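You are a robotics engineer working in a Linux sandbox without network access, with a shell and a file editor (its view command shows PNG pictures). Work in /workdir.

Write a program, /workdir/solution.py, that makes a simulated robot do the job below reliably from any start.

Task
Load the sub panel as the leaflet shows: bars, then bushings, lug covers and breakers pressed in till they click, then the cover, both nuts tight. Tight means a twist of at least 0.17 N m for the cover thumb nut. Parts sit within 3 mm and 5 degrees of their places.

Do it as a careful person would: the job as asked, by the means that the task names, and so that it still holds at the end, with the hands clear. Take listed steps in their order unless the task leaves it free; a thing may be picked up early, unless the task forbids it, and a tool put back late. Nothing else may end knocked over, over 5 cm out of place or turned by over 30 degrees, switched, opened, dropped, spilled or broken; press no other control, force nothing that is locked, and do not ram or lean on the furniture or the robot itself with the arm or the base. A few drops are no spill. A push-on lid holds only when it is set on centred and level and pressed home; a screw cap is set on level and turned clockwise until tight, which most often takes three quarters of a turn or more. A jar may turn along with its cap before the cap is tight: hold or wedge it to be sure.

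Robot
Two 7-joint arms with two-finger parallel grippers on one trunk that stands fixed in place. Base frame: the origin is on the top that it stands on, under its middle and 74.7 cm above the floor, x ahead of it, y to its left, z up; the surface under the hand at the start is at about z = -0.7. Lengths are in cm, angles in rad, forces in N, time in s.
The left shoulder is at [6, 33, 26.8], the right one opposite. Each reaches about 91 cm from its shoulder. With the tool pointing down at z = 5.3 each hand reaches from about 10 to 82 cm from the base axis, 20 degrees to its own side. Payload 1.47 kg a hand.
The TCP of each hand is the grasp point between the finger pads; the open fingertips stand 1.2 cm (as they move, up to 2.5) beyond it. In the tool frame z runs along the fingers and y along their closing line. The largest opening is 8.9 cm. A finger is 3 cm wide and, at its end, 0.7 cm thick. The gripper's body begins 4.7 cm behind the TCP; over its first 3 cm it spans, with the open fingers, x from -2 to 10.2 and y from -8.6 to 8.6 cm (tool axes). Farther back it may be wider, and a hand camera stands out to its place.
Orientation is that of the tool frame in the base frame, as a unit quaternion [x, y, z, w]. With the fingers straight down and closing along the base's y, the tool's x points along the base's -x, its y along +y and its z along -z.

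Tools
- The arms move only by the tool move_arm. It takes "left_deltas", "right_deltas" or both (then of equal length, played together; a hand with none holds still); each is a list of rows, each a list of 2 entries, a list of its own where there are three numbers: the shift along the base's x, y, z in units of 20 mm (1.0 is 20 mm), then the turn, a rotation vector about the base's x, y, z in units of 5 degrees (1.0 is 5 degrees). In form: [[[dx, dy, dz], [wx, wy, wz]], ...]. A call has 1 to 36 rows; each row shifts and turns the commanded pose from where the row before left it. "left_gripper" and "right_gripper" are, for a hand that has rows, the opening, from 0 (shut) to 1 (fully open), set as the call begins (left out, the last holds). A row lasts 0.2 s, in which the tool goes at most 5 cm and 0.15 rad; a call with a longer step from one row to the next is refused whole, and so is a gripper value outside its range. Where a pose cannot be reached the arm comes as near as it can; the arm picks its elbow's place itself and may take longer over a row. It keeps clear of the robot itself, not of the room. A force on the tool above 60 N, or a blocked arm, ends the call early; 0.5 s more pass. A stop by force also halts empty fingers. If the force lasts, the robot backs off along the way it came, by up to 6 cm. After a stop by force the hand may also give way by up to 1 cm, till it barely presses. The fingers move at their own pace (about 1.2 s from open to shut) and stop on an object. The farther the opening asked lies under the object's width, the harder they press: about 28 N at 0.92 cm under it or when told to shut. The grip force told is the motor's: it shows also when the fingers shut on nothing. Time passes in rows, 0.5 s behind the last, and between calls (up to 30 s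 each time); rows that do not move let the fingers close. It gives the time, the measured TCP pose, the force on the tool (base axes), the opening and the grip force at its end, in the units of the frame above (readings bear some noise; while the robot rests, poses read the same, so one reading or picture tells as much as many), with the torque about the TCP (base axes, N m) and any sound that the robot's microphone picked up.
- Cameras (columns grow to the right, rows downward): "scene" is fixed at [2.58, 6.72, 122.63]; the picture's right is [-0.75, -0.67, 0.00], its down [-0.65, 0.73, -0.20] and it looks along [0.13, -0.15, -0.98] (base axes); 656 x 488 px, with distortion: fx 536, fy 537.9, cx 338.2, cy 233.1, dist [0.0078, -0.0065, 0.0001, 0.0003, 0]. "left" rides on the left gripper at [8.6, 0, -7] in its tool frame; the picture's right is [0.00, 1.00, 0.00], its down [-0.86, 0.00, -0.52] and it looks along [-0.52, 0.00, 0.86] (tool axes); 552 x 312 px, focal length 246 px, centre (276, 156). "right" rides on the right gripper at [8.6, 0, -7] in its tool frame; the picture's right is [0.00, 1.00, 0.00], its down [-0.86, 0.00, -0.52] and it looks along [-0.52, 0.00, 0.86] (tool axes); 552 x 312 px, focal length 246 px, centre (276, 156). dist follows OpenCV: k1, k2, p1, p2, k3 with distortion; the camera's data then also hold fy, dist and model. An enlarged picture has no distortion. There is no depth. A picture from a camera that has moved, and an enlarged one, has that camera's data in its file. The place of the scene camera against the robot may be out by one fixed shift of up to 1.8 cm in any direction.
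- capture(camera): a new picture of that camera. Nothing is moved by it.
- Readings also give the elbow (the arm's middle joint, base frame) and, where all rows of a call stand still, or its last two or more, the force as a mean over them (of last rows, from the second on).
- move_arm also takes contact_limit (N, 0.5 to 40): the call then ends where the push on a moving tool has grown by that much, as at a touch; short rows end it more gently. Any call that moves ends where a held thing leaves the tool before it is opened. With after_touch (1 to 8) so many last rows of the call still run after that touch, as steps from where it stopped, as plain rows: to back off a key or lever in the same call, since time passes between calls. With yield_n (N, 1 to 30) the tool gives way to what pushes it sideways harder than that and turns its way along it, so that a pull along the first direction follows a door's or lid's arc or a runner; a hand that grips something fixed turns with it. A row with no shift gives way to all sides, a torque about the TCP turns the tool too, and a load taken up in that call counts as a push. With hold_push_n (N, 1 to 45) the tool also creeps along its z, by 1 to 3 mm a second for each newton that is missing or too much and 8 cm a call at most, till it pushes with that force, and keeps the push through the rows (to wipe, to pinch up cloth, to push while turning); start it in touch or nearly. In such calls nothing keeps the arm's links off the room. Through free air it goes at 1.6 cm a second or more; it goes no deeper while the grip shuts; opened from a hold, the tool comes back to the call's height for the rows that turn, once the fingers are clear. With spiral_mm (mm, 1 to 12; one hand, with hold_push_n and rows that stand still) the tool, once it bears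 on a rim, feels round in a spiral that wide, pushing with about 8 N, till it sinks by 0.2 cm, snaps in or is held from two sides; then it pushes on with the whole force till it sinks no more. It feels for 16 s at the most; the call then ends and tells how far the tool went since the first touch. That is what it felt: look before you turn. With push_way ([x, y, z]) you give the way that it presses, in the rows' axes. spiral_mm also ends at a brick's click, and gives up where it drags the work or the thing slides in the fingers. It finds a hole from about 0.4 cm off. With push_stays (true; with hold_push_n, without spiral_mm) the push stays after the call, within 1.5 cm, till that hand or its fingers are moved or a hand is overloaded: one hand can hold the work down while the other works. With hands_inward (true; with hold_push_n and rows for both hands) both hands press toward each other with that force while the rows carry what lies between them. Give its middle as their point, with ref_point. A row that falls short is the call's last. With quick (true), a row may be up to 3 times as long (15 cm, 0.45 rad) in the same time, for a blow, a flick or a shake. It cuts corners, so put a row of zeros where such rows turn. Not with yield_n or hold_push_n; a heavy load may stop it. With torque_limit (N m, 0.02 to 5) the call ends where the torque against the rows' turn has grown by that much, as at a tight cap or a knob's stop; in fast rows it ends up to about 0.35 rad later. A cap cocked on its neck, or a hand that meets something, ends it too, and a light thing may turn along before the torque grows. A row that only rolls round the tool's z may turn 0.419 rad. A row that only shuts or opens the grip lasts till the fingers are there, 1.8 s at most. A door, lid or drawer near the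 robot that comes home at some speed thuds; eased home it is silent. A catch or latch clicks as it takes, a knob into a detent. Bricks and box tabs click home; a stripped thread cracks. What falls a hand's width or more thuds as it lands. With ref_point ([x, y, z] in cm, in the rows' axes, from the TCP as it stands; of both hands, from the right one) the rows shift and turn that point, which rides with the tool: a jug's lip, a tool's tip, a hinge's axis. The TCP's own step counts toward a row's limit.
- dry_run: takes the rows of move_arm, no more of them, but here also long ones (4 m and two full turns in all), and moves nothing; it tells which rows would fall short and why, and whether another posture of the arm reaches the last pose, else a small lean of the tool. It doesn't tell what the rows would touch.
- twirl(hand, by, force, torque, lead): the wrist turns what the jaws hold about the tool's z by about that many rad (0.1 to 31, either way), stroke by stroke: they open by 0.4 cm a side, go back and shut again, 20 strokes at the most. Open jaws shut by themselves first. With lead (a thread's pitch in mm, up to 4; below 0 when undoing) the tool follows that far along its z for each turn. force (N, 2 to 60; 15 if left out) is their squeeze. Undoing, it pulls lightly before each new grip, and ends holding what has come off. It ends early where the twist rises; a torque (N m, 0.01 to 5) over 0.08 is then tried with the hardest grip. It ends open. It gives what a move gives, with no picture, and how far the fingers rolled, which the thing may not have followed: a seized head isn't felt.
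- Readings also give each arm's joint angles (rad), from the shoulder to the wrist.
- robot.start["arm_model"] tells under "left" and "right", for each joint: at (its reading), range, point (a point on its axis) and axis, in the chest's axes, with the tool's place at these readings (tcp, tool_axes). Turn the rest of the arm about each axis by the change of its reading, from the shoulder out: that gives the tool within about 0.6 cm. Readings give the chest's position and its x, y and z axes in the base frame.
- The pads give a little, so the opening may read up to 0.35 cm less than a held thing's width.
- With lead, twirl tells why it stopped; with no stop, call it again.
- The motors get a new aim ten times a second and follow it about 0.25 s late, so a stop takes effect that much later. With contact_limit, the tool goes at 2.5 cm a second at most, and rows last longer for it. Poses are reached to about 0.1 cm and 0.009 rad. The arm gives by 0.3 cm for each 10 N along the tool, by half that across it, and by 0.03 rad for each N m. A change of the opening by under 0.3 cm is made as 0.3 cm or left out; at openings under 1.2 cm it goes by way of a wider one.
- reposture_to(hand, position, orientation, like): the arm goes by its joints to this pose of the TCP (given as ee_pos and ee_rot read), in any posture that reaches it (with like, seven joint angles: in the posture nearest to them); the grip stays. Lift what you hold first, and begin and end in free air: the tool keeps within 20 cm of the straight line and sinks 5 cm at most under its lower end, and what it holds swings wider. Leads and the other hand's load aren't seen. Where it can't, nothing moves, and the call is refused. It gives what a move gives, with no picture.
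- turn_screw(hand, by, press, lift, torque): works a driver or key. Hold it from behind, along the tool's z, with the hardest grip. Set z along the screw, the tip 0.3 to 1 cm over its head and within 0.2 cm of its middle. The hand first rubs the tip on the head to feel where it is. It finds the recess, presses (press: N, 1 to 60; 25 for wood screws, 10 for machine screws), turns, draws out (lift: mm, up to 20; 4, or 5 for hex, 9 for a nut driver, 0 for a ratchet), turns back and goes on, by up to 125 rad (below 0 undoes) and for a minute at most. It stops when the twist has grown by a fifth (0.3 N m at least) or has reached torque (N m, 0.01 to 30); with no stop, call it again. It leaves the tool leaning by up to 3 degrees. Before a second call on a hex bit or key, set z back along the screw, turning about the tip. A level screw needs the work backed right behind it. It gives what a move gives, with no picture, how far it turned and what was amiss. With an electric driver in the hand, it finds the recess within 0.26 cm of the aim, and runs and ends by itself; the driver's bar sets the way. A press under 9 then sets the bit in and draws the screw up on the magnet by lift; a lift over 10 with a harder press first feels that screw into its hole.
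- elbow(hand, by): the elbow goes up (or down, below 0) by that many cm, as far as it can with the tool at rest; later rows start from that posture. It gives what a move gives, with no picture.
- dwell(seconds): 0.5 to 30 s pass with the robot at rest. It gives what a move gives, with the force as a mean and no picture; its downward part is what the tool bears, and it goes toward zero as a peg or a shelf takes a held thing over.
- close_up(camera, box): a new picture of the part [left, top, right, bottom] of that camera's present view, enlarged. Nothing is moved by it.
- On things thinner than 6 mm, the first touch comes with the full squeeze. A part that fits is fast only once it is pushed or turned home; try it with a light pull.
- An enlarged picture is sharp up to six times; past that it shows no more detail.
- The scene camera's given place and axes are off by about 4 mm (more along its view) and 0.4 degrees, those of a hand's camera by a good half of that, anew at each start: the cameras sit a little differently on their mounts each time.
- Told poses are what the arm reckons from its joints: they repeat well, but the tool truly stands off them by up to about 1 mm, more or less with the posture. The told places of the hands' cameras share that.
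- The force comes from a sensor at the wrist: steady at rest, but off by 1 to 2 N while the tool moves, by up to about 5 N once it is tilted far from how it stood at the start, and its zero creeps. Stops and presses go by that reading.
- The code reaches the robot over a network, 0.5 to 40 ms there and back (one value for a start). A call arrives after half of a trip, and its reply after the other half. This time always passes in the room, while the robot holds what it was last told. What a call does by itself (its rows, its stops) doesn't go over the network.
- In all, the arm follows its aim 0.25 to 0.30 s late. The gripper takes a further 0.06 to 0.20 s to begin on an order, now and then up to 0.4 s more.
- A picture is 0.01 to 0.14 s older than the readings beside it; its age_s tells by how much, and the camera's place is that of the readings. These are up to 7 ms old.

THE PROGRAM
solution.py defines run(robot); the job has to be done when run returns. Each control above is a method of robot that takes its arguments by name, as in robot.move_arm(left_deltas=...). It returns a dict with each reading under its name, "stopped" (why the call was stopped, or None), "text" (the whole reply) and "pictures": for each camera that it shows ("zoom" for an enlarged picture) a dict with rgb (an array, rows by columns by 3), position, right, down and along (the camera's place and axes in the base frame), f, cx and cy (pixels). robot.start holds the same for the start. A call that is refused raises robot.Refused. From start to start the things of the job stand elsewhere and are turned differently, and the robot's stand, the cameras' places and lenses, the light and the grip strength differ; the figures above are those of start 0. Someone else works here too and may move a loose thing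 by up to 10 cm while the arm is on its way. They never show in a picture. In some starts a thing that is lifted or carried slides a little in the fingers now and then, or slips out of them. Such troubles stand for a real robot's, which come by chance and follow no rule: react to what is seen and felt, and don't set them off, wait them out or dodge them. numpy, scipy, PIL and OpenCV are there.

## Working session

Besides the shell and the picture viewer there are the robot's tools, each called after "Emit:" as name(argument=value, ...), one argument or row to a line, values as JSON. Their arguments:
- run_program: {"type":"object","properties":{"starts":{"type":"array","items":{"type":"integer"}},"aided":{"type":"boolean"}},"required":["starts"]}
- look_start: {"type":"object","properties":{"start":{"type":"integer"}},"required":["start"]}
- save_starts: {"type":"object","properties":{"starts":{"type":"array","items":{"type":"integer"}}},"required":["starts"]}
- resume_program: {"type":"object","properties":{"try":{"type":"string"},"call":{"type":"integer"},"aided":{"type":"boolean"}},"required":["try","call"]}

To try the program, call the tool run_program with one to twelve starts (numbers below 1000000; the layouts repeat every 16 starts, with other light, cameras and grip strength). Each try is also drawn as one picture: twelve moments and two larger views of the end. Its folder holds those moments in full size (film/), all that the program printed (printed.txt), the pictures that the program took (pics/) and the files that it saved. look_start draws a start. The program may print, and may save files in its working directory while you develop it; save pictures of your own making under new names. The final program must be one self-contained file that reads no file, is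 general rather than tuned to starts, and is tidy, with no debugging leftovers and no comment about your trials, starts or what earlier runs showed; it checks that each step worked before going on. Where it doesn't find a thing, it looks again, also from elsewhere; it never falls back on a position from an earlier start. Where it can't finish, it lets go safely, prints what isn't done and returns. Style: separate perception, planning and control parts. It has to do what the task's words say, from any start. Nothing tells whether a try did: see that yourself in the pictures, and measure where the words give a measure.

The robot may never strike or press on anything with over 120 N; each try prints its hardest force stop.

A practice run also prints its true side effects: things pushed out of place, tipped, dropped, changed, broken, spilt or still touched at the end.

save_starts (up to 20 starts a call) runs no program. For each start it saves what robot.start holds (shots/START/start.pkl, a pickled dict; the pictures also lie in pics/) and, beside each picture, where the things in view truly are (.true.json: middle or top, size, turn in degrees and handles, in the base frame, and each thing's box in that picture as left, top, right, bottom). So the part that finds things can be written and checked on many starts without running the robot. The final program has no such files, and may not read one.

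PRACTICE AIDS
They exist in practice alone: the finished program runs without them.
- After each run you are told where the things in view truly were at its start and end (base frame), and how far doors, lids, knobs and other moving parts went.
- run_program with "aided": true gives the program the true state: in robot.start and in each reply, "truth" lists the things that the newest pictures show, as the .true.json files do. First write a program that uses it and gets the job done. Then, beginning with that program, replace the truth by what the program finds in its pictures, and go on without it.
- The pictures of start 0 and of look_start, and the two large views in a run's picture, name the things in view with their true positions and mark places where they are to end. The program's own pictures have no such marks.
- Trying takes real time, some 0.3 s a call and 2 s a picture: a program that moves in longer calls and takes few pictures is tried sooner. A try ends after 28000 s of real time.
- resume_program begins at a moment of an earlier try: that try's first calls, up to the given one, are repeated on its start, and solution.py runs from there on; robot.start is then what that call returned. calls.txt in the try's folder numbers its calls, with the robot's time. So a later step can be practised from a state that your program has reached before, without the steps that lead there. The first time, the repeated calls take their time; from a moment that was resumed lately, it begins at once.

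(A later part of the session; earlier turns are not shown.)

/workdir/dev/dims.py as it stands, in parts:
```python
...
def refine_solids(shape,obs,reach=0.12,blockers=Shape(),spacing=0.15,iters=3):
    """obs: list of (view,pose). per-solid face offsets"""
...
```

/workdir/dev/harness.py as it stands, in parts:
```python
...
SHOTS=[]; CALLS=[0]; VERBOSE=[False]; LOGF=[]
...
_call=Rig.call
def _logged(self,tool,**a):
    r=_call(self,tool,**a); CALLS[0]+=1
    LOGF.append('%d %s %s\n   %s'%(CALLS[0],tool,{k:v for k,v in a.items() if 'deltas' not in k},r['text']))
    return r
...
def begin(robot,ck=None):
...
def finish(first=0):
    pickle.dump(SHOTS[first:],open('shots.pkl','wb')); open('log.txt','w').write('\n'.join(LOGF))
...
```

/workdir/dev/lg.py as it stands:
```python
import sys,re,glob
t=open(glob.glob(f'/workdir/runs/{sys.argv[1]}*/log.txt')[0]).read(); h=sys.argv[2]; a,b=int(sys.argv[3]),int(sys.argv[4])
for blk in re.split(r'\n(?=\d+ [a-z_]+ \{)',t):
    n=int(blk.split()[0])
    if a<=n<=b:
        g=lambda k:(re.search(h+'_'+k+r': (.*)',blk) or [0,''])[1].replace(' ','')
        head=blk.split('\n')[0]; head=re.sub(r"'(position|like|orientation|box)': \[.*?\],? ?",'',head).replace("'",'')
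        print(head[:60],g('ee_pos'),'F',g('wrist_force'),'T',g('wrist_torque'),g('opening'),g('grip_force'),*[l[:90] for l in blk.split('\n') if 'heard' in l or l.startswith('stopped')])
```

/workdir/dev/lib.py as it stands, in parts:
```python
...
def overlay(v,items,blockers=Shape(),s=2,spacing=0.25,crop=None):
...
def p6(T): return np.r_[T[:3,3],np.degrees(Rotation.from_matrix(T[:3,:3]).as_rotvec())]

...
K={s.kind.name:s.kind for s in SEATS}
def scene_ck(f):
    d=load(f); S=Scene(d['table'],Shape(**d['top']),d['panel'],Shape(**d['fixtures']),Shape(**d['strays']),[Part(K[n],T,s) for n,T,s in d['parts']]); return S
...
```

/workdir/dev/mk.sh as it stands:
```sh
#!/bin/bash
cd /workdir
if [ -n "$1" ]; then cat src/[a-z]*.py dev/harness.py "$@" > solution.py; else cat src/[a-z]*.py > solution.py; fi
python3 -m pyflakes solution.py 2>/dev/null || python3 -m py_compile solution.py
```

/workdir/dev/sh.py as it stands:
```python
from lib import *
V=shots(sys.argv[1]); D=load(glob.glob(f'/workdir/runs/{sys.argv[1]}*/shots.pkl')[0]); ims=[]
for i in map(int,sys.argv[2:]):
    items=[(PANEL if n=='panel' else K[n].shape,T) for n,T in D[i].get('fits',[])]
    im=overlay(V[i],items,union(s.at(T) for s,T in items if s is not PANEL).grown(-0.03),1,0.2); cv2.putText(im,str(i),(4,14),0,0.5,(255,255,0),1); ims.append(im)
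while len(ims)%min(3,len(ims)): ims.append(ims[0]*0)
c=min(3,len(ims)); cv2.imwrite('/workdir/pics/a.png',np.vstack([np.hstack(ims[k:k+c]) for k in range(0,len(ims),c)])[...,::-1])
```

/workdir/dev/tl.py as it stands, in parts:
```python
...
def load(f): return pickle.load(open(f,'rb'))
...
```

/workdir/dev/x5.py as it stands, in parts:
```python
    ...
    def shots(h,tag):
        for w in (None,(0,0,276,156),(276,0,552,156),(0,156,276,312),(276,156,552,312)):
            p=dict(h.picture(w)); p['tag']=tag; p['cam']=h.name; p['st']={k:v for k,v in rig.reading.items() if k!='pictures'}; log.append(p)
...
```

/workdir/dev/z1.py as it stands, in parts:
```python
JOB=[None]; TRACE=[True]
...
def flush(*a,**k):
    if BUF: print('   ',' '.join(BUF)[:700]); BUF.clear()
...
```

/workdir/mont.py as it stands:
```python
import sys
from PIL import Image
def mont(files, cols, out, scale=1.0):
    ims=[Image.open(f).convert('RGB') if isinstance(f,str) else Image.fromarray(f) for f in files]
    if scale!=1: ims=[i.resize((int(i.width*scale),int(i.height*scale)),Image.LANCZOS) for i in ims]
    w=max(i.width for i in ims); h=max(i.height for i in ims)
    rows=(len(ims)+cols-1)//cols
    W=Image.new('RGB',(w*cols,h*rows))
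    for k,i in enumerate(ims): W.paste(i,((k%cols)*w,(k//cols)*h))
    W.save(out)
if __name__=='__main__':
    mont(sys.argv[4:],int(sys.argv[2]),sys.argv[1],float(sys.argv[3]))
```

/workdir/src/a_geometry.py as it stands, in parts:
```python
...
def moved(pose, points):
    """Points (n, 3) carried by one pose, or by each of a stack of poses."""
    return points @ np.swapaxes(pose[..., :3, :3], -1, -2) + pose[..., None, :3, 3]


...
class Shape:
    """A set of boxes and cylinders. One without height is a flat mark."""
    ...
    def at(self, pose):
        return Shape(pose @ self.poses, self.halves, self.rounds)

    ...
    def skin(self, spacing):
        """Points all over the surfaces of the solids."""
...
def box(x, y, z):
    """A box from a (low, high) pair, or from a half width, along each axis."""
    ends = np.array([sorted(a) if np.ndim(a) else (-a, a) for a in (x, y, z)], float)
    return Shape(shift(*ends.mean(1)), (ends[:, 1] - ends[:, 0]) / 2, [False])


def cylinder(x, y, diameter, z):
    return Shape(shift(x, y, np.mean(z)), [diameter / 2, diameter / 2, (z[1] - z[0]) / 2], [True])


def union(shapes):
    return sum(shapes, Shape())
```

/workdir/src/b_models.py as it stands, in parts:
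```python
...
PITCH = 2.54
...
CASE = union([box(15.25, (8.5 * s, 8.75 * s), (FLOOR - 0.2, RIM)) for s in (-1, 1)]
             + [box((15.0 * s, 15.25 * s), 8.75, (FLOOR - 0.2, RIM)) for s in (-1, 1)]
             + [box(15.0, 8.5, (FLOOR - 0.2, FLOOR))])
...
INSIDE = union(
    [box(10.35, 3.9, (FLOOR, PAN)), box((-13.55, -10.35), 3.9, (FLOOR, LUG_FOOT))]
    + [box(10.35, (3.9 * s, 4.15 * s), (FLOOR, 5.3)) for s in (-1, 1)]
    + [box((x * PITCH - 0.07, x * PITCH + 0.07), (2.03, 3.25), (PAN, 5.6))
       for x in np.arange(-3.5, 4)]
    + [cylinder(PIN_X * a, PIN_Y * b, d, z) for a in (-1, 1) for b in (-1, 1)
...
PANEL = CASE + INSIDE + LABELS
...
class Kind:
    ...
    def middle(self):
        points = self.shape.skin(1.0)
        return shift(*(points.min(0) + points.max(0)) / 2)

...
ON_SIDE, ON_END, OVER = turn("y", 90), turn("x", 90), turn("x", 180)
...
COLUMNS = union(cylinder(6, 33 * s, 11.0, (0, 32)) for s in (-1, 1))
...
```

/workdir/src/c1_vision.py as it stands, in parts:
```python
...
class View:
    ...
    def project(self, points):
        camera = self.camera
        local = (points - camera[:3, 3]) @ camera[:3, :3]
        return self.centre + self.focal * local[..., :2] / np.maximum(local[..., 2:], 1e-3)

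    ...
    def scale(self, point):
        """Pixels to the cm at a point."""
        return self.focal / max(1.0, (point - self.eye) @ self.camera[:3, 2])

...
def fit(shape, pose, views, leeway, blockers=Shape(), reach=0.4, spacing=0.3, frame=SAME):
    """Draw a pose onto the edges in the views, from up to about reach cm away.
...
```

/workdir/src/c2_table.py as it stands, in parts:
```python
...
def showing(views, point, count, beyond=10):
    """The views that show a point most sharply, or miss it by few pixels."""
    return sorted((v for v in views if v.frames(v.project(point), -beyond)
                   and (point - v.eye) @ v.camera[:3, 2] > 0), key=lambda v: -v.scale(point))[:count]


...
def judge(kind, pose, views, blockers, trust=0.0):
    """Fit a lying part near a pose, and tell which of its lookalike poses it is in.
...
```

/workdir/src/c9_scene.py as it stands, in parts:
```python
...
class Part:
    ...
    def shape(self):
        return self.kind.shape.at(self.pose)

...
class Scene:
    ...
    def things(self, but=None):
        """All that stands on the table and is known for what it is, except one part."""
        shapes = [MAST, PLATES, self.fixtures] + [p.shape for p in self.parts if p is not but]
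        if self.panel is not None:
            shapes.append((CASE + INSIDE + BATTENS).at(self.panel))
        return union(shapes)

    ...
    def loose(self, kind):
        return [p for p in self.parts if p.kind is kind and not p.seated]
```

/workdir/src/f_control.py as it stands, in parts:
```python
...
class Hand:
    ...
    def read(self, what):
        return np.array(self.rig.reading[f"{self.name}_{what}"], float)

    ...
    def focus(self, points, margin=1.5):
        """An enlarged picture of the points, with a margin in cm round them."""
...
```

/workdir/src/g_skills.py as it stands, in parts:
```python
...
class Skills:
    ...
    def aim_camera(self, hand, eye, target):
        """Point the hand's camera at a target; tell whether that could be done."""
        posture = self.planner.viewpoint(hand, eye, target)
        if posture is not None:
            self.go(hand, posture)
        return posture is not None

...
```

```bash
cd /workdir && ls runs/026_start16 runs/026_start16/film; cp runs/026_start16/ck_5.pkl data/ck16_5.pkl; python3 dev/lg.py 026 right 513 575 | grep -v close_up | cut -c1-200
```

```text
runs/026_start16:
calls.txt
ck_4.pkl
ck_5.pkl
film
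film.png
log.txt
pics
printed.txt
shots.pkl
solution.py

runs/026_start16/film:
00_414s.png
01_436s.png
02_484s.png
03_510s.png
04_537s.png
05_599s.png
06_633s.png
07_714s.png
08_759s.png
09_799s.png
10_887s.png
11_906s.png
513 move_arm {right_gripper: 0.9684684684684683} [25.88,9.45,16.62] F [-0.2,-0.1,-0.3] T [0.02,-0.02,0.0] 8.6 0.0
514 reposture_to {hand: right, } [18.8,-24.35,14.09] F [0.9,1.0,-0.3] T [-0.15,0.12,-0.01] 8.6 0.2
516 move_arm {} [18.72,-24.47,12.71] F [0.7,0.9,-0.2] T [-0.14,0.1,0.01] 8.6 0.0
517 move_arm {contact_limit: 6.0} [18.69,-24.58,9.21] F [0.8,0.8,-0.1] T [-0.12,0.11,0.0] 8.6 0.0
519 move_arm {} [18.78,-24.53,8.28] F [1.1,1.4,-0.4] T [-0.22,0.17,0.01] 8.6 0.0
520 move_arm {contact_limit: 6.0} [18.7,-24.55,4.84] F [0.8,1.0,0.0] T [-0.14,0.1,-0.01] 8.6 0.0
521 move_arm {contact_limit: 8.0} [18.7,-24.48,4.68] F [0.9,1.0,-0.2] T [-0.14,0.12,0.0] 8.6 0.1
522 move_arm {contact_limit: 8.0} [18.79,-24.5,4.8] F [0.9,0.9,-0.3] T [-0.15,0.13,-0.02] 8.6 0.0
523 move_arm {contact_limit: 8.0} [18.67,-24.58,4.82] F [0.7,1.1,-0.4] T [-0.18,0.12,0.0] 8.6 0.0
524 move_arm {right_gripper: 0.7162162162162161} [18.68,-24.57,4.83] F [0.9,1.1,-0.4] T [-0.17,0.18,0.0] 7.6 27.4
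526 move_arm {right_gripper: 1.0} [18.73,-24.51,13.89] F [0.8,1.0,-0.3] T [-0.15,0.12,-0.01] 8.88 0.1
527 reposture_to {hand: right, } [13.78,-21.77,18.5] F [0.5,0.8,0.7] T [-0.05,0.07,-0.03] 8.88 0.1
528 reposture_to {hand: right, } [10.35,-20.79,21.59] F [0.0,0.1,1.0] T [0.06,0.03,0.0] 8.88 0.0
533 reposture_to {hand: right, } [13.92,-18.4,23.21] F [0.6,0.8,0.2] T [-0.09,0.06,-0.04] 8.88 0.0
534 reposture_to {hand: right, } [22.49,-16.2,21.66] F [1.4,1.3,-0.8] T [-0.2,0.24,0.02] 8.88 0.1
539 reposture_to {hand: right, } [28.86,-27.8,20.97] F [1.2,0.0,-1.7] T [0.08,0.26,0.05] 8.88 0.0
544 reposture_to {hand: right, } [24.81,-34.65,22.87] F [0.7,-0.2,-1.6] T [0.14,0.18,0.02] 8.88 0.1
545 reposture_to {hand: right, } [20.62,-35.9,20.48] F [0.5,-0.7,-1.8] T [0.24,0.13,0.01] 8.88 0.1
550 move_arm {right_gripper: 0.7432432432432431} [20.63,-35.86,20.51] F [0.6,-0.8,-1.7] T [0.24,0.12,0.0] 6.6 0.0
551 reposture_to {hand: right, } [34.24,-59.55,15.5] F [0.1,0.3,0.2] T [-0.07,0.03,0.02] 6.6 0.0
552 reposture_to {hand: right, } [53.91,-61.37,23.77] F [-0.2,0.0,1.5] T [0.11,0.07,0.03] 6.6 0.1
553 reposture_to {hand: right, } [57.64,-44.11,17.99] F [-0.9,-0.8,1.5] T [0.14,0.02,0.12] 6.6 0.1
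554 reposture_to {hand: right, } [37.49,-35.81,8.26] F [-0.3,-0.5,-0.2] T [0.08,-0.04,0.0] 6.6 0.1
555 reposture_to {hand: right, } [19.21,-27.19,12.62] F [0.9,-0.3,-2.0] T [0.18,0.21,0.02] 6.6 0.1
557 move_arm {} [19.14,-27.21,11.52] F [0.6,-0.4,-2.1] T [0.19,0.18,0.0] 6.6 0.1
558 move_arm {contact_limit: 6.0} [19.13,-27.24,8.13] F [0.5,-0.3,-2.0] T [0.18,0.17,0.0] 6.6 0.0
560 move_arm {} [19.13,-27.17,7.17] F [0.7,-0.3,-1.6] T [0.15,0.16,0.02] 6.6 0.1
561 move_arm {contact_limit: 6.0} [19.12,-27.17,5.17] F [1.0,-0.6,-1.6] T [0.2,0.22,0.04] 6.6 0.2 stopped in row 7 (right hand): the force on the tool changed by as much as was asked; the 
562 move_arm {} [19.11,-27.18,14.24] F [0.8,-0.4,-2.1] T [0.22,0.2,0.02] 6.6 0.1
563 move_arm {right_gripper: 1.0} [19.11,-27.17,14.22] F [0.8,-0.5,-2.0] T [0.21,0.19,0.02] 8.88 0.0
564 reposture_to {hand: right, } [40.8,-25.35,6.21] F [-0.8,-0.8,-0.1] T [0.11,-0.13,0.0] 8.88 0.1
565 reposture_to {hand: right, } [52.64,-28.29,10.34] F [-0.8,-0.6,1.1] T [0.1,-0.01,0.08] 8.88 0.0
566 reposture_to {hand: right, } [44.7,-27.67,14.28] F [0.2,0.2,0.6] T [0.01,0.04,0.01] 8.88 0.0
567 reposture_to {hand: right, } [22.88,-18.81,21.61] F [1.3,1.3,-0.6] T [-0.19,0.21,0.03] 8.88 0.1
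572 reposture_to {hand: right, } [29.23,-30.44,20.94] F [1.1,0.1,-2.1] T [0.1,0.29,0.05] 8.88 0.0
```

View /workdir/runs/026_start16/film.png

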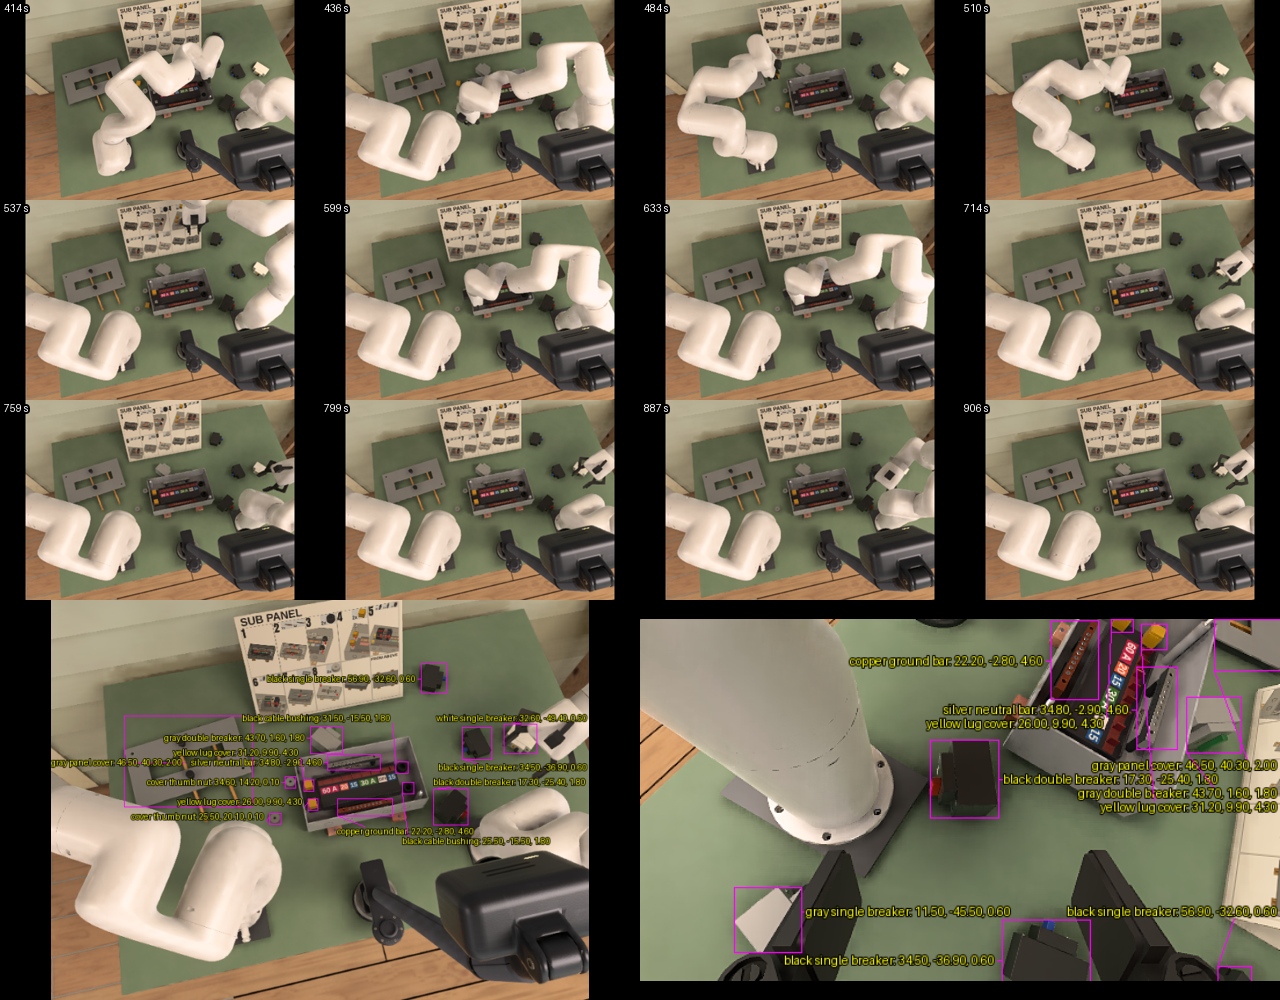

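```bash
cd /workdir && grep -n -E "^(52[3-8]|56[0-2]) " runs/026_start16/calls.txt | cut -c1-300; sed -n 520,530p runs/026_start16/calls.txt | cut -c1-400; python3 - <<'E'
import pickle
D=pickle.load(open('/workdir/runs/026_start16/shots.pkl','rb'))
print([(i,d['call']) for i,d in enumerate(D) if 513<d['call']<563])
E
```

```text
523:523 678.7 s move_arm
524:524 680.1 s move_arm
525:525 680.1 s close_up
526:526 681.6 s move_arm
527:527 682.9 s move_arm
528:528 685.1 s reposture_to
560:560 726.6 s close_up
561:561 727.4 s move_arm
562:562 729.4 s move_arm
520 676.5 s move_arm
521 677.2 s move_arm
522 678.0 s move_arm
523 678.7 s move_arm
524 680.1 s move_arm
525 680.1 s close_up
526 681.6 s move_arm
527 682.9 s move_arm
528 685.1 s reposture_to
529 687.2 s reposture_to
530 687.2 s close_up
[(15, 515), (16, 518), (17, 525), (18, 529), (19, 530), (20, 531), (21, 532), (22, 535), (23, 536), (24, 537), (25, 538), (26, 540), (27, 541), (28, 542), (29, 543), (30, 546), (31, 547), (32, 548), (33, 549), (34, 556), (35, 559)]
```

```bash
cd /workdir && python3 dev/sh.py 026 15 16 17 34 35 22
```

```text
(no output)
```

View /workdir/pics/a.png

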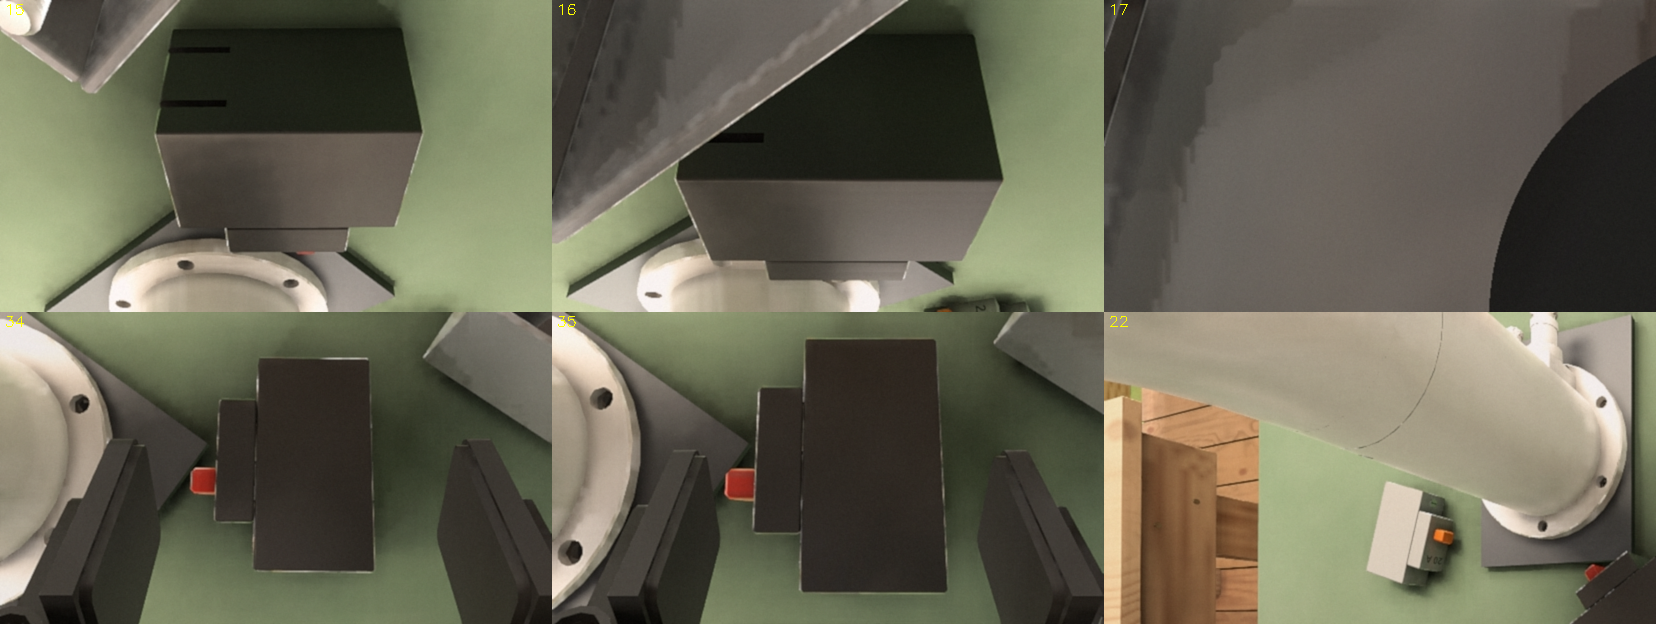

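```bash
cd /workdir && cat > dev/q.py <<'E'
from lib import *
V=shots('026'); S=scene_ck('data/ck16_5.pkl')
p=S.loose(K['60 A breaker'])[0]
vs=showing(V[18:36],p.middle,8)
T,e,c=judge(p.kind,p.pose,vs,S.things(p)+COLUMNS); print(p6(T),e,c)
ims=[]
for v in vs[:6]:
    im=overlay(v,[(p.kind.shape,T)],s=2); c=(v.project((T@p.kind.middle)[:3,3])*2).astype(int); r=int(v.scale(p.middle)*2*5.5)
    im=cv2.copyMakeBorder(im,r+50,r+50,r+50,r+50,0)[c[1]+50:c[1]+2*r+50,c[0]+50:c[0]+2*r+50]; ims.append(cv2.resize(im,(400,400)))
cv2.imwrite('pics/a.png',np.vstack([np.hstack(ims[:3]),np.hstack(ims[3:])])[...,::-1])
E
PYTHONPATH=dev python3 dev/q.py
```

```text
Traceback (most recent call last):
  File "/workdir/dev/q.py", line 1, in <module>
    from lib import *
  File "/workdir/dev/lib.py", line 4, in <module>
    exec(compile(open(_f).read(),_f,'exec'),globals())
    ~~~~^^^^^^^^^^^^^^^^^^^^^^^^^^^^^^^^^^^^^^^^^^^^^^
  File "/workdir/src/a_geometry.py", line 12, in <module>
    import cv2
ModuleNotFoundError: No module named 'cv2'
```

View /workdir/pics/a.png

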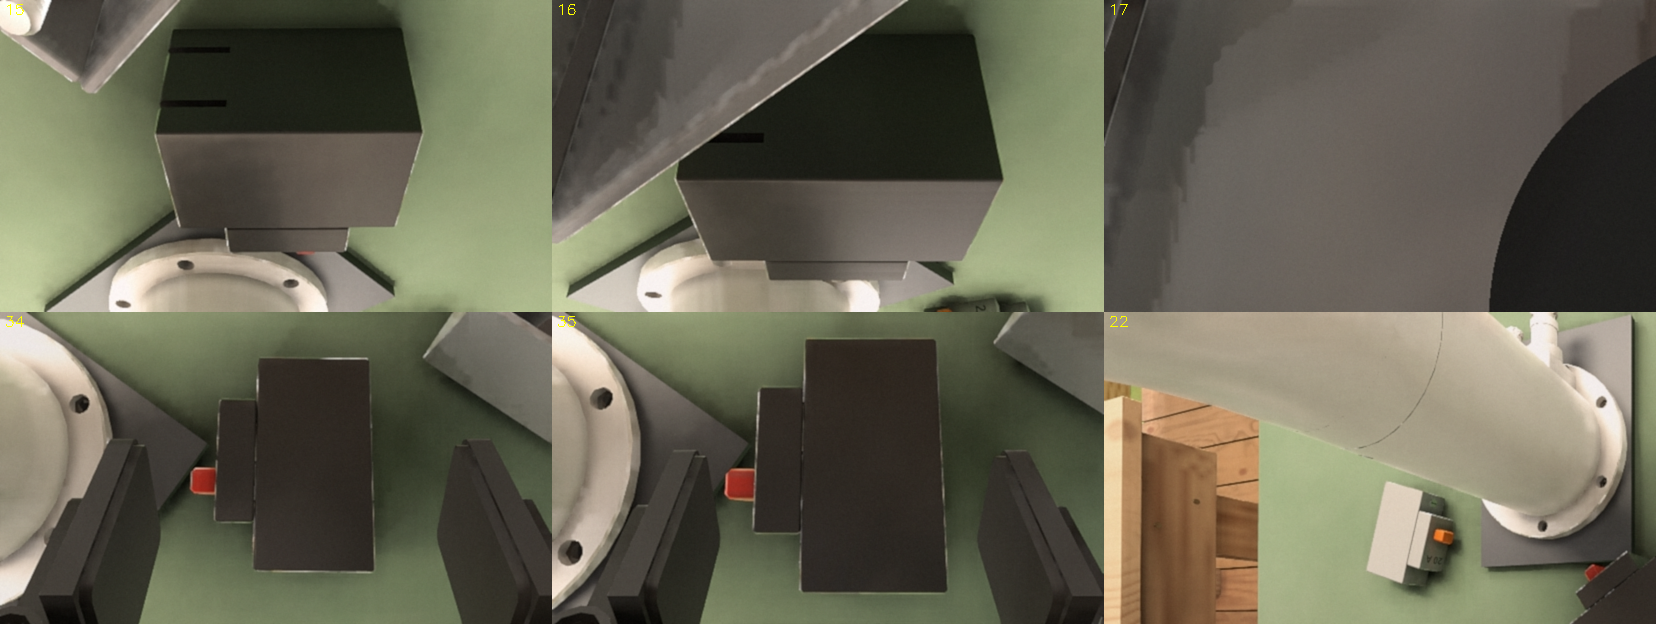

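```bash
cd /workdir && echo $PYTHONPATH && python3 dev/q.py
```

```text
[ 19.969 -23.521   1.686  29.124 -86.538  29.124] 0.4554275870323181 0.7624329817333089
```

View /workdir/pics/a.png

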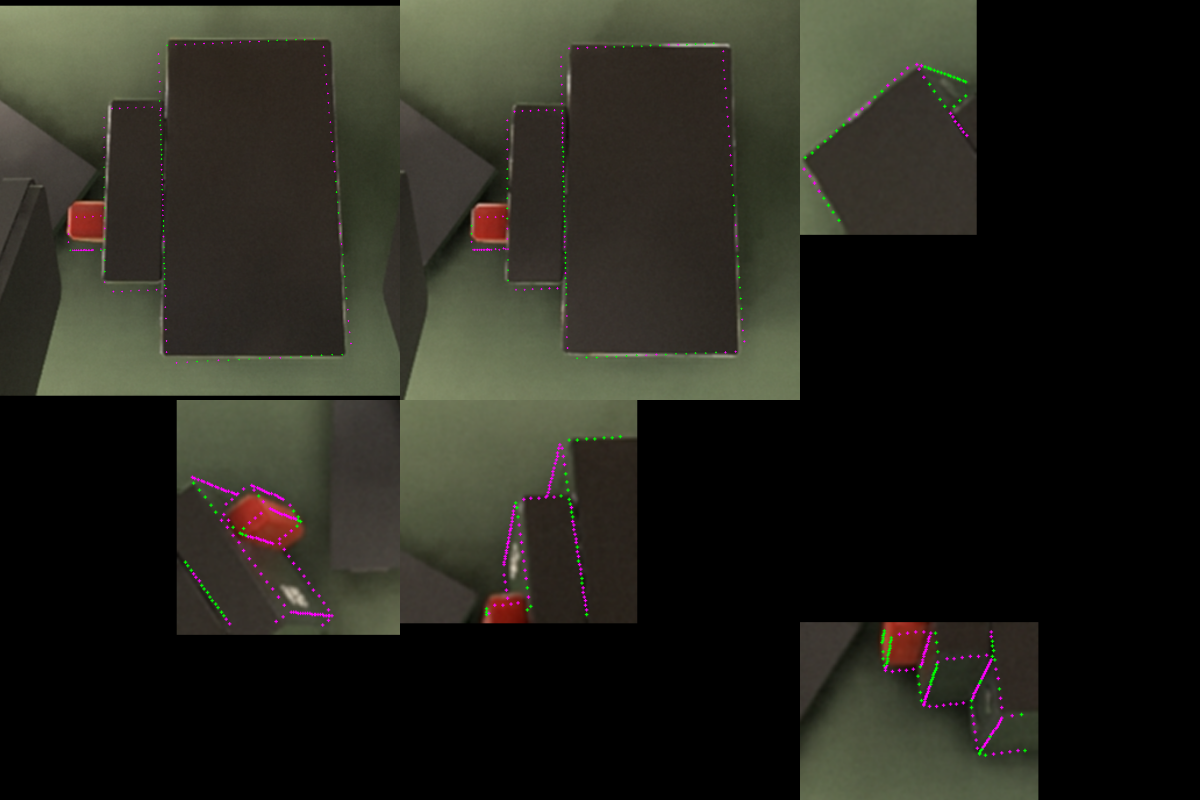

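```bash
cd /workdir && cat dev/dims.py dev/y_m.py; python3 - <<'E'
import re
p='/workdir/dev/harness.py'; s=open(p).read()
s=s.replace('''    r=_call(self,tool,**a); CALLS[0]+=1
''','''    try: r=_call(self,tool,**a)
    except Trouble as e:
        CALLS[0]+=1; LOGF.append('%d %s %s\\n   %s'%(CALLS[0],tool,{k:v for k,v in a.items() if 'deltas' not in k},self.reading.get('text','')+'\\nstopped RAISED '+str(e))); raise
    CALLS[0]+=1
''')
open(p,'w').write(s)
E
python3 - <<'E'
import json
t=json.load(open('/workdir/shots/0/pics/000_scene.true.json')) if __import__('os').path.exists('/workdir/shots/0/pics/000_scene.true.json') else None
import glob
f=glob.glob('/workdir/shots/0/**/*scene*.true.json',recursive=True); print(f)
t=json.load(open(f[0]))
for x in (t if isinstance(t,list) else t.get('things',t)): print({k:v for k,v in x.items() if k!='box'})
E
```

```text
from lib import *
def refine_solids(shape,obs,reach=0.12,blockers=Shape(),spacing=0.15,iters=3):
    """obs: list of (view,pose). per-solid face offsets"""
    shape=Shape(shape.poses.copy(),shape.halves.copy(),shape.rounds); info={}
    for it in range(iters):
      for k in range(len(shape.poses)):
        one=Shape(shape.poses[k],shape.halves[k],shape.rounds[k:k+1]); h=shape.halves[k]; A=[];M=[];W=[]
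        for v,pose in obs:
            if not v.frames(v.project(moved(pose,one.skin(1.0) if h[2]>0 else shape.poses[k][None,:3,3])),-150).any(): continue
            p,t=visible_edges(v,one,pose,blockers+shape.grown(-0.03).at(pose),spacing)
            if len(p)<2: continue
            m,c,bp,_=edge_equations(v,pose,p,t,max(1.5,reach*v.scale(pose[:3,3])*0.8**it))
            pull=bp[:,:3]@pose[:3,:3]@shape.poses[k][:3,:3]; l=moved(inverse(shape.poses[k]),p)
            if shape.rounds[k]:
                rad=l[:,:2]/h[0]
                J=np.c_[pull[:,:2],(pull[:,:2]*rad).sum(1),0*m,pull[:,2]*(l[:,2]<-h[2]+1e-4),pull[:,2]*(l[:,2]>h[2]-1e-4)]
            else:
                J=np.stack([pull[:,a]*(s*l[:,a]>h[a]-1e-4) for a in range(3) for s in (-1,1)],1)
            if h[2]==0: J[:,4]=0
            A.append(J);M.append(m);W.append(c)
        if not A: continue
        A,M,W=map(np.concatenate,(A,M,W))
        d=robust_step(A,M,W,4,np.zeros(6),np.ones(6)*0.05)
        if h[2]==0: d[4]=d[5]
        if shape.rounds[k]:
            c=np.r_[d[0],d[1],(d[4]+d[5])/2]; shape.halves[k]+=[d[2],d[2],(d[5]-d[4])/2]
        else:
            c=(d[1::2]+d[::2])/2; shape.halves[k]+=(d[1::2]-d[::2])/2
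        shape.poses[k]=shape.poses[k]@shift(*c); info[k]=(np.abs(A)>5).T@W
    for k in range(len(shape.poses)):
        c,h=shape.poses[k][:3,3],shape.halves[k]
        n=info.get(k,np.zeros(6)).astype(int)
        if shape.rounds[k]: print(k,'cyl %.2f %.2f d %.2f z %.2f %.2f'%(c[0],c[1],2*h[0],c[2]-h[2],c[2]+h[2]),n)
        else: print(k,'box x %.2f %.2f y %.2f %.2f z %.2f %.2f'%tuple(np.c_[c-h,c+h].ravel()),n)
    return shape
if __name__=='__main__':
    P,fx=load('/workdir/dev/cal4.pkl')
    V=views_of(load('/workdir/runs/003_start4/x1.pkl'),fx); Z=[v for v in V if v.focal>300]
    P=calibrate(P,Z); print(p6(P),p6(fx['right']))
    S=refine_solids(PANEL,[(v,P) for v in Z])
def measure(sk,hand,part,seat,held,goal):
    S=sk.scene; pose=hand.pose@held
    view=hand.focus(np.concatenate([part.kind.shape.at(T).skin(1.0) for T in (pose,goal)]),2.0)
    f,sup=fit(part.kind.shape,pose,[view],(0.5,0.02,0.5,0.005,0.1,0.005),S.things(part).near(pose[:3,3],20),0.4,0.2,hand.pose)
    done=union(p.shape for p in S.parts if p.seated).at(inverse(S.panel))
    P,sp=fit(PANEL+done,S.panel,[view],(0.2,0.2,0.01,0,0,0.002),part.kind.shape.at(f).grown(0.15),0.25,0.25)
    h2=inverse(hand.pose)@f
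    print('  inhand',np.r_[h2[:3,3]-held[:3,3],np.degrees(gap(held,h2)[3:])] ,round(sup,2),'panel',gap(S.panel,P)[:3],round(sp,2),'shot',view.number)
    SHOTS[-1]['fits']=[(part.kind.name,f),('panel',P)]
    return h2,P
['/workdir/shots/0/pics/000_scene.true.json']
{'name': 'silver neutral bar', 'centre': [40.3, -51.8, 0.1], 'size': [14.0, 1.1, 1.6], 'yaw': -90.0, 'tilt': 0, 'foot_top_z': [-0.7, 0.9]}
{'name': 'copper ground bar', 'centre': [44.2, -18.8, 0.1], 'size': [14.0, 1.1, 1.6], 'yaw': -120.0, 'tilt': 0, 'foot_top_z': [-0.7, 0.9]}
{'name': 'gray panel cover', 'centre': [46.5, 40.3, 2.0], 'size': [31.0, 18.0, 2.6], 'yaw': 97.0, 'tilt': 0, 'foot_top_z': [0.7, 3.3]}
{'name': 'black double breaker', 'centre': [17.4, -26.0, 1.8], 'size': [5.0, 7.6, 6.6], 'yaw': -105.0, 'tilt': 90, 'foot_top_z': [-0.7, 4.3]}
{'name': 'gray single breaker', 'centre': [11.5, -45.5, 0.6], 'size': [2.5, 7.6, 6.6], 'yaw': 102.0, 'tilt': 90, 'foot_top_z': [-0.7, 1.8]}
{'name': 'black single breaker', 'centre': [34.5, -36.9, 0.6], 'size': [2.5, 7.6, 6.6], 'yaw': 126.0, 'tilt': 90, 'foot_top_z': [-0.7, 1.8]}
{'name': 'gray double breaker', 'centre': [43.7, 1.6, 1.8], 'size': [5.0, 7.6, 6.6], 'yaw': -25.0, 'tilt': 90, 'foot_top_z': [-0.7, 4.3]}
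{'name': 'white single breaker', 'centre': [32.6, -49.4, 0.6], 'size': [2.5, 7.6, 6.6], 'yaw': 158.0, 'tilt': 90, 'foot_top_z': [-0.7, 1.8]}
{'name': 'black single breaker', 'centre': [56.9, -32.6, 0.6], 'size': [2.5, 7.6, 6.6], 'yaw': -87.0, 'tilt': 90, 'foot_top_z': [-0.7, 1.8]}
{'name': 'black cable bushing', 'centre': [15.5, 16.5, 0.5], 'size': [2.9, 2.9, 2.3], 'yaw': -164.0, 'tilt': 0, 'foot_top_z': [-0.7, 1.6]}
{'name': 'yellow lug cover', 'centre': [26.6, 14.6, 0.4], 'size': [2.1, 2.1, 2.1], 'yaw': -109.0, 'tilt': 0, 'foot_top_z': [-0.7, 1.4]}
{'name': 'cover thumb nut', 'centre': [34.6, 14.2, 0.1], 'size': [2.7, 2.7, 1.5], 'yaw': -70.0, 'tilt': 0, 'foot_top_z': [-0.7, 0.8]}
{'name': 'black cable bushing', 'centre': [15.1, -5.7, 0.5], 'size': [2.9, 2.9, 2.3], 'yaw': -180.0, 'tilt': 0, 'foot_top_z': [-0.7, 1.6]}
{'name': 'yellow lug cover', 'centre': [39.8, 16.9, 0.4], 'size': [2.1, 2.1, 2.1], 'yaw': 157.0, 'tilt': 0, 'foot_top_z': [-0.7, 1.4]}
{'name': 'cover thumb nut', 'centre': [25.5, 20.1, 0.1], 'size': [2.7, 2.7, 1.5], 'yaw': -80.0, 'tilt': 0, 'foot_top_z': [-0.7, 0.8]}
{'name': 'leaflet', 'centre': [63.5, -1.4, 12.6], 'size': [42.0, 19.3, 26.5], 'yaw': -90.0, 'tilt': 0, 'foot_top_z': [-0.7, 25.9]}
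```

```bash
cd /workdir && cat > dev/r.py <<'E'
def run(robot):
    job=JOB[0]=begin(robot,'/workdir/data/ck16_5.pkl'); S=job.scene; hand=job.rig.hands['right']
    try:
        for name in ('30 A breaker','GFI breaker','15 A breaker'):
            p=min(S.loose(K[name]),key=lambda p:p.middle[0])
            for a in range(20,380,60):
                eye=p.middle+(15*np.cos(np.radians(a)),15*np.sin(np.radians(a)),15)
                try:
                    if job.skills.aim_camera(hand,eye,p.middle):
                        v=hand.focus(p.shape.skin(1.0),0.7); SHOTS[-1]['fits']=[(name,p.pose)]; print(name,v.number,end='; ')
                except Trouble as e: print(e)
        for x,y in ((-12,-9),(0,-12),(10,-9),(-14,3),(12,3),(0,10)):
            eye,t=moved(S.panel,np.array([(x,y+2.6,22),(-1,2.6,5)]))
            if job.skills.aim_camera(hand,eye,t):
                v=hand.focus(t[None],4); SHOTS[-1]['fits']=[('panel',S.panel)]; print('panel',v.number,end='; ')
    finally: flush(); finish()
E
dev/mk.sh dev/z1.py dev/r.py
```

```text
(no output)
```

Emit:
resume_program(
  try="026_start16",
  call=512,
  aided=true,
)

```text
start 16: the program ran to its end; ended at 717 s after 59 calls; force stops 0; side effects: none; picture: runs/027_start16/film.png
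truly, at the start (base frame, cm): silver neutral bar middle [40.3, -51.8, 0.1], turned -90.0 degrees; copper ground bar middle [44.2, -18.8, 0.1], turned -120.0 degrees; gray panel cover middle [46.5, 40.3, 2.0], turned 97.0 degrees; black double breaker middle [17.4, -26.0, 1.8], turned -105.0 degrees; black single breaker middle [34.5, -36.9, 0.6], turned 126.0 degrees; gray double breaker middle [43.7, 1.6, 1.8], turned -25.0 degrees; white single breaker middle [32.6, -49.4, 0.6], turned 158.0 degrees; black single breaker middle [56.9, -32.6, 0.6], turned -87.0 degrees; black cable bushing middle [15.5, 16.5, 0.5], turned -164.0 degrees; yellow lug cover middle [26.6, 14.6, 0.4], turned -109.0 degrees; cover thumb nut middle [34.6, 14.2, 0.1], turned -70.0 degrees; black cable bushing middle [15.1, -5.7, 0.5], turned -180.0 degrees; yellow lug cover middle [39.8, 16.9, 0.4], turned 157.0 degrees; cover thumb nut middle [25.5, 20.1, 0.1], turned -80.0 degrees; leaflet middle [63.5, -1.4, 12.6], turned -90.0 degrees
truly, at the end (base frame, cm): silver neutral bar middle [34.8, -2.9, 4.6], turned -90.0 degrees; copper ground bar middle [22.2, -2.8, 4.6], turned -90.0 degrees; gray panel cover middle [46.5, 40.3, 2.0], turned 97.0 degrees; black double breaker middle [17.4, -26.0, 1.8], turned -105.0 degrees; black single breaker middle [34.5, -36.9, 0.6], turned 126.0 degrees; gray double breaker middle [43.7, 1.6, 1.8], turned -25.0 degrees; white single breaker middle [32.6, -49.4, 0.6], turned 158.0 degrees; black single breaker middle [56.9, -32.6, 0.6], turned -87.0 degrees; black cable bushing middle [25.5, -15.5, 1.8], turned -36.0 degrees; yellow lug cover middle [26.0, 9.9, 4.3], turned 0.0 degrees; cover thumb nut middle [34.6, 14.2, 0.1], turned -70.0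 degrees; black cable bushing middle [31.5, -15.5, 1.8], turned -73.0 degrees; yellow lug cover middle [31.2, 9.9, 4.3], turned 0.0 degrees; cover thumb nut middle [25.5, 20.1, 0.1], turned -80.0 degrees; leaflet middle [63.5, -1.4, 12.6], turned -90.0 degrees; panel cover rest middle [40.5, 35.5, 0.0], turned -78.0 degrees
30 A breaker 0; 30 A breaker 1; 30 A breaker 2; 30 A breaker 3; GFI breaker 4; GFI breaker 5; GFI breaker 6; GFI breaker 7; GFI breaker 8; GFI breaker 9; 15 A breaker 10; 15 A breaker 11; 15 A breaker 12; 15 A breaker 13; 15 A breaker 14; 15 A breaker 15; panel 16; panel 17; panel 18; panel 19; panel 20; panel 21;
```

```bash
cd /workdir && cat > dev/q.py <<'E'
from dims import *
V=shots('027'); S=scene_ck('data/ck16_5.pkl'); D=load('runs/027_start16/shots.pkl')
def br(poles,extra=Shape()):
    side=poles*PITCH/2-0.03
    return box(side,3.8,(0,4.2))+box(side-0.6,(-1.1,-0.2),(5.6,6.6))+box(side-0.15,2.2,(4.2,5.6))+union(box((x-.1,x+.1),(-3.8,-1.7),(0,0)).at(OVER) for x in (np.arange(poles)-(poles-1)/2)*PITCH)+extra
ims=[]
for idx,sh in (((0,1,2,3),br(2)),(range(4,10),br(1,cylinder(0,0.3,0.7,(5.6,5.85)))),(range(10,16),br(1))):
    vs=[V[i] for i in idx]; T=D[idx[0]]['fits'][0][1]
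    for it in range(2):
        T,s=fit(sh,T,vs,(1,1,1,0,0,.1),CASE.at(S.panel),0.4,0.2)
        obs=[(v,fit(sh,T,[v],(.05,.05,.05,0,0,0),CASE.at(S.panel),0.2,0.2)[0]) for v in vs]
        if it==0: print(D[idx[0]]['fits'][0][0],s); sh=refine_solids(sh,obs,0.2,CASE.at(S.panel))
    ims+=[overlay(v,[(sh,t)],s=1) for v,t in obs[:4]]
cv2.imwrite('pics/a.png',np.vstack([np.hstack([i[:,90:-90] for i in ims[k:k+4]]) for k in (0,4,8)])[...,::-1])
E
python3 dev/q.py
```

```text
30 A breaker 0.5777666568756104
0 box x -2.48 2.45 y -3.79 3.79 z -0.00 4.16 [172 415 312 200 325 314]
1 box x -1.80 1.74 y -1.17 -0.30 z 5.62 6.53 [ 21  65  96  84  84 168]
2 box x -2.46 2.43 y -2.18 2.20 z 4.24 5.57 [ 57 228 187 129 150 298]
3 box x -1.27 -1.26 y 1.70 3.80 z 0.03 0.03 [12 12  0  0  0 24]
4 box x 1.12 1.41 y 1.70 3.80 z -0.03 -0.03 [12 13  0  0  0 25]
GFI breaker 0.5077977776527405
0 box x -1.23 1.21 y -3.80 3.78 z 0.00 4.19 [254 670 322 299 491 398]
1 box x -0.57 0.55 y -1.16 -0.33 z 5.66 6.57 [ 22  75  74  51  36 102]
2 box x -1.22 1.18 y -2.20 2.16 z 4.23 5.59 [ 74 352 151 140 190 285]
3 box x 0.12 0.25 y 1.70 3.80 z -0.12 -0.12 [24 25  0  0  0 78]
4 cyl 0.06 0.37 d 0.62 z 5.61 5.86 [29 28 40  0 15 26]
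15 A breaker 0.5366030931472778
0 box x -1.20 1.22 y -3.78 3.79 z 0.02 4.14 [238 697 344 319 481 347]
1 box x -0.55 0.55 y -1.13 -0.34 z 5.62 6.52 [33 85 63 56 37 96]
2 box x -1.22 1.19 y -2.17 2.19 z 4.21 5.52 [ 48 304 119 109 188 281]
3 box x 0.05 0.34 y 1.70 3.80 z -0.11 -0.11 [25 24  0  0  0 50]
```

View /workdir/pics/a.png

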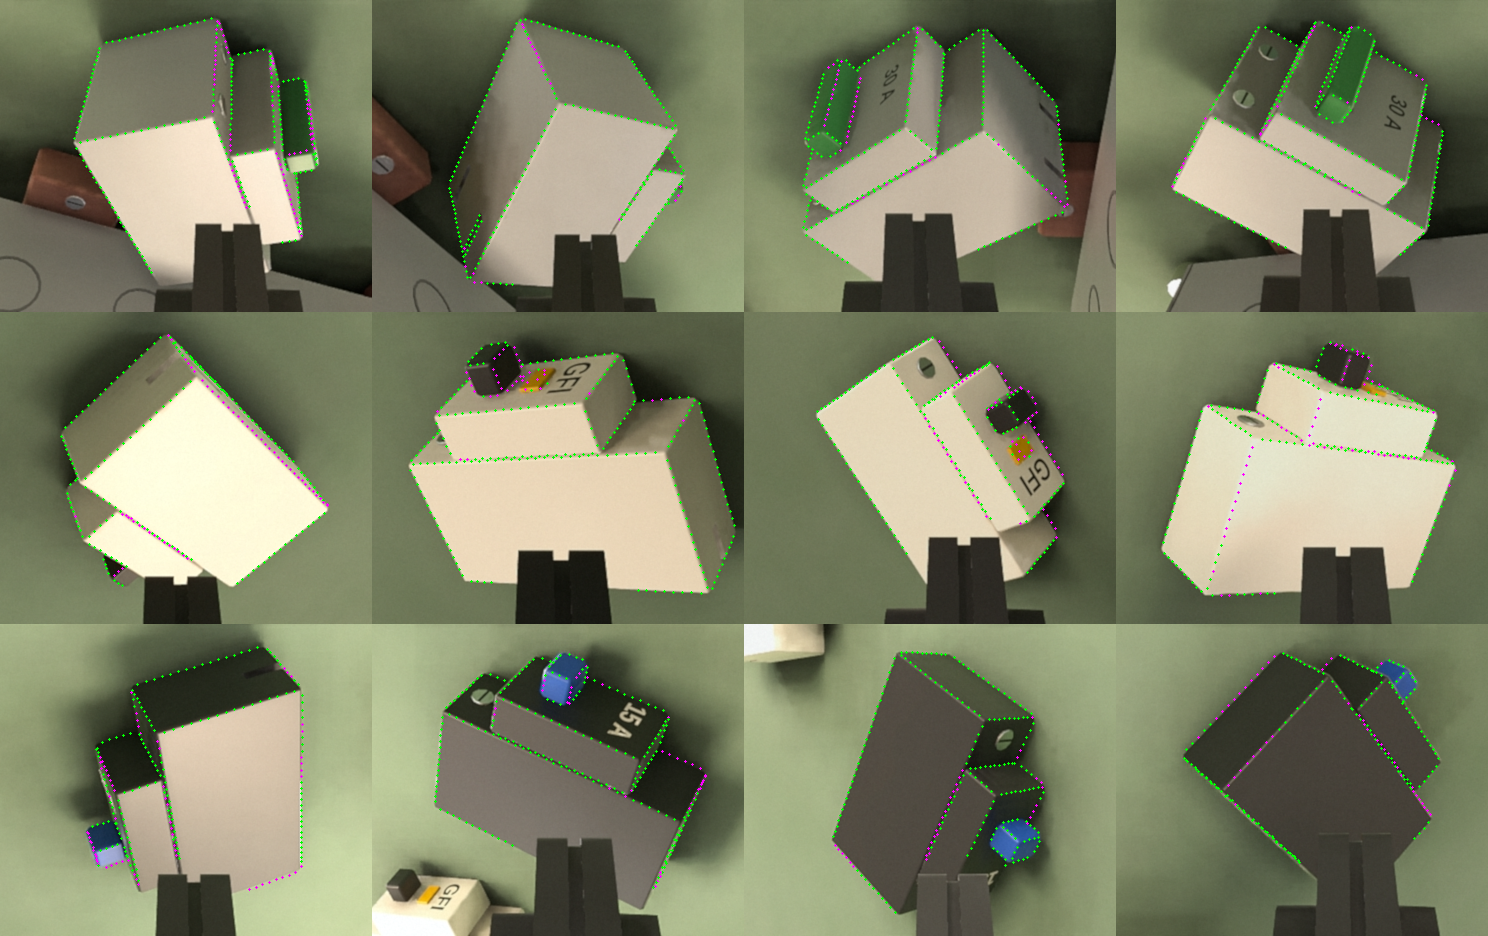

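```bash
cd /workdir && cat > dev/q.py <<'E'
from dims import *
V=shots('027')
cv2.imwrite('pics/a.png',np.vstack([np.hstack([v.rgb for v in V[k:k+3]]) for k in (16,19)])[...,::-1])
S=scene_ck('data/ck16_5.pkl')
obs=[(v,fit(PANEL,S.panel,[v],(.1,.1,.1,0,0,0),Shape(),0.2,0.2)[0]) for v in V[16:22]]
refine_solids(INSIDE[np.arange(0,12)],obs,0.15,CASE.at(S.panel))
E
python3 dev/q.py
```

```text
0 box x -10.39 10.35 y -3.97 3.98 z 2.10 4.37 [1 0 0 0 0 1]
1 box x -13.55 -10.35 y -3.90 3.90 z 2.10 3.90 [0 0 0 0 0 0]
2 box x -10.35 10.35 y -4.14 -3.85 z 2.10 5.27 [  0   0 132 176   0 308]
3 box x -10.28 10.35 y 3.85 4.13 z 2.02 5.24 [  4   0 451 413   0 579]
4 box x -9.00 -8.88 y 2.07 3.24 z 4.40 5.53 [ 8 33  2 17 10 10]
5 box x -6.43 -6.32 y 2.05 3.25 z 4.46 5.54 [52 92 40 27 22 54]
6 box x -3.89 -3.76 y 2.06 3.23 z 4.51 5.56 [ 99 120  54  48  41  75]
7 box x -1.34 -1.22 y 2.04 3.22 z 4.50 5.55 [114 142  51  41  29  59]
8 box x 1.22 1.34 y 2.02 3.22 z 4.51 5.56 [123  87  42  46  28  40]
9 box x 3.75 3.88 y 2.04 3.22 z 4.46 5.58 [80 62 36 38 24 56]
10 box x 6.27 6.46 y 2.18 3.21 z 4.58 5.59 [33  0  5 19 17  1]
11 box x 8.82 8.96 y 2.03 3.25 z 4.50 5.60 [0 0 0 0 0 0]
```

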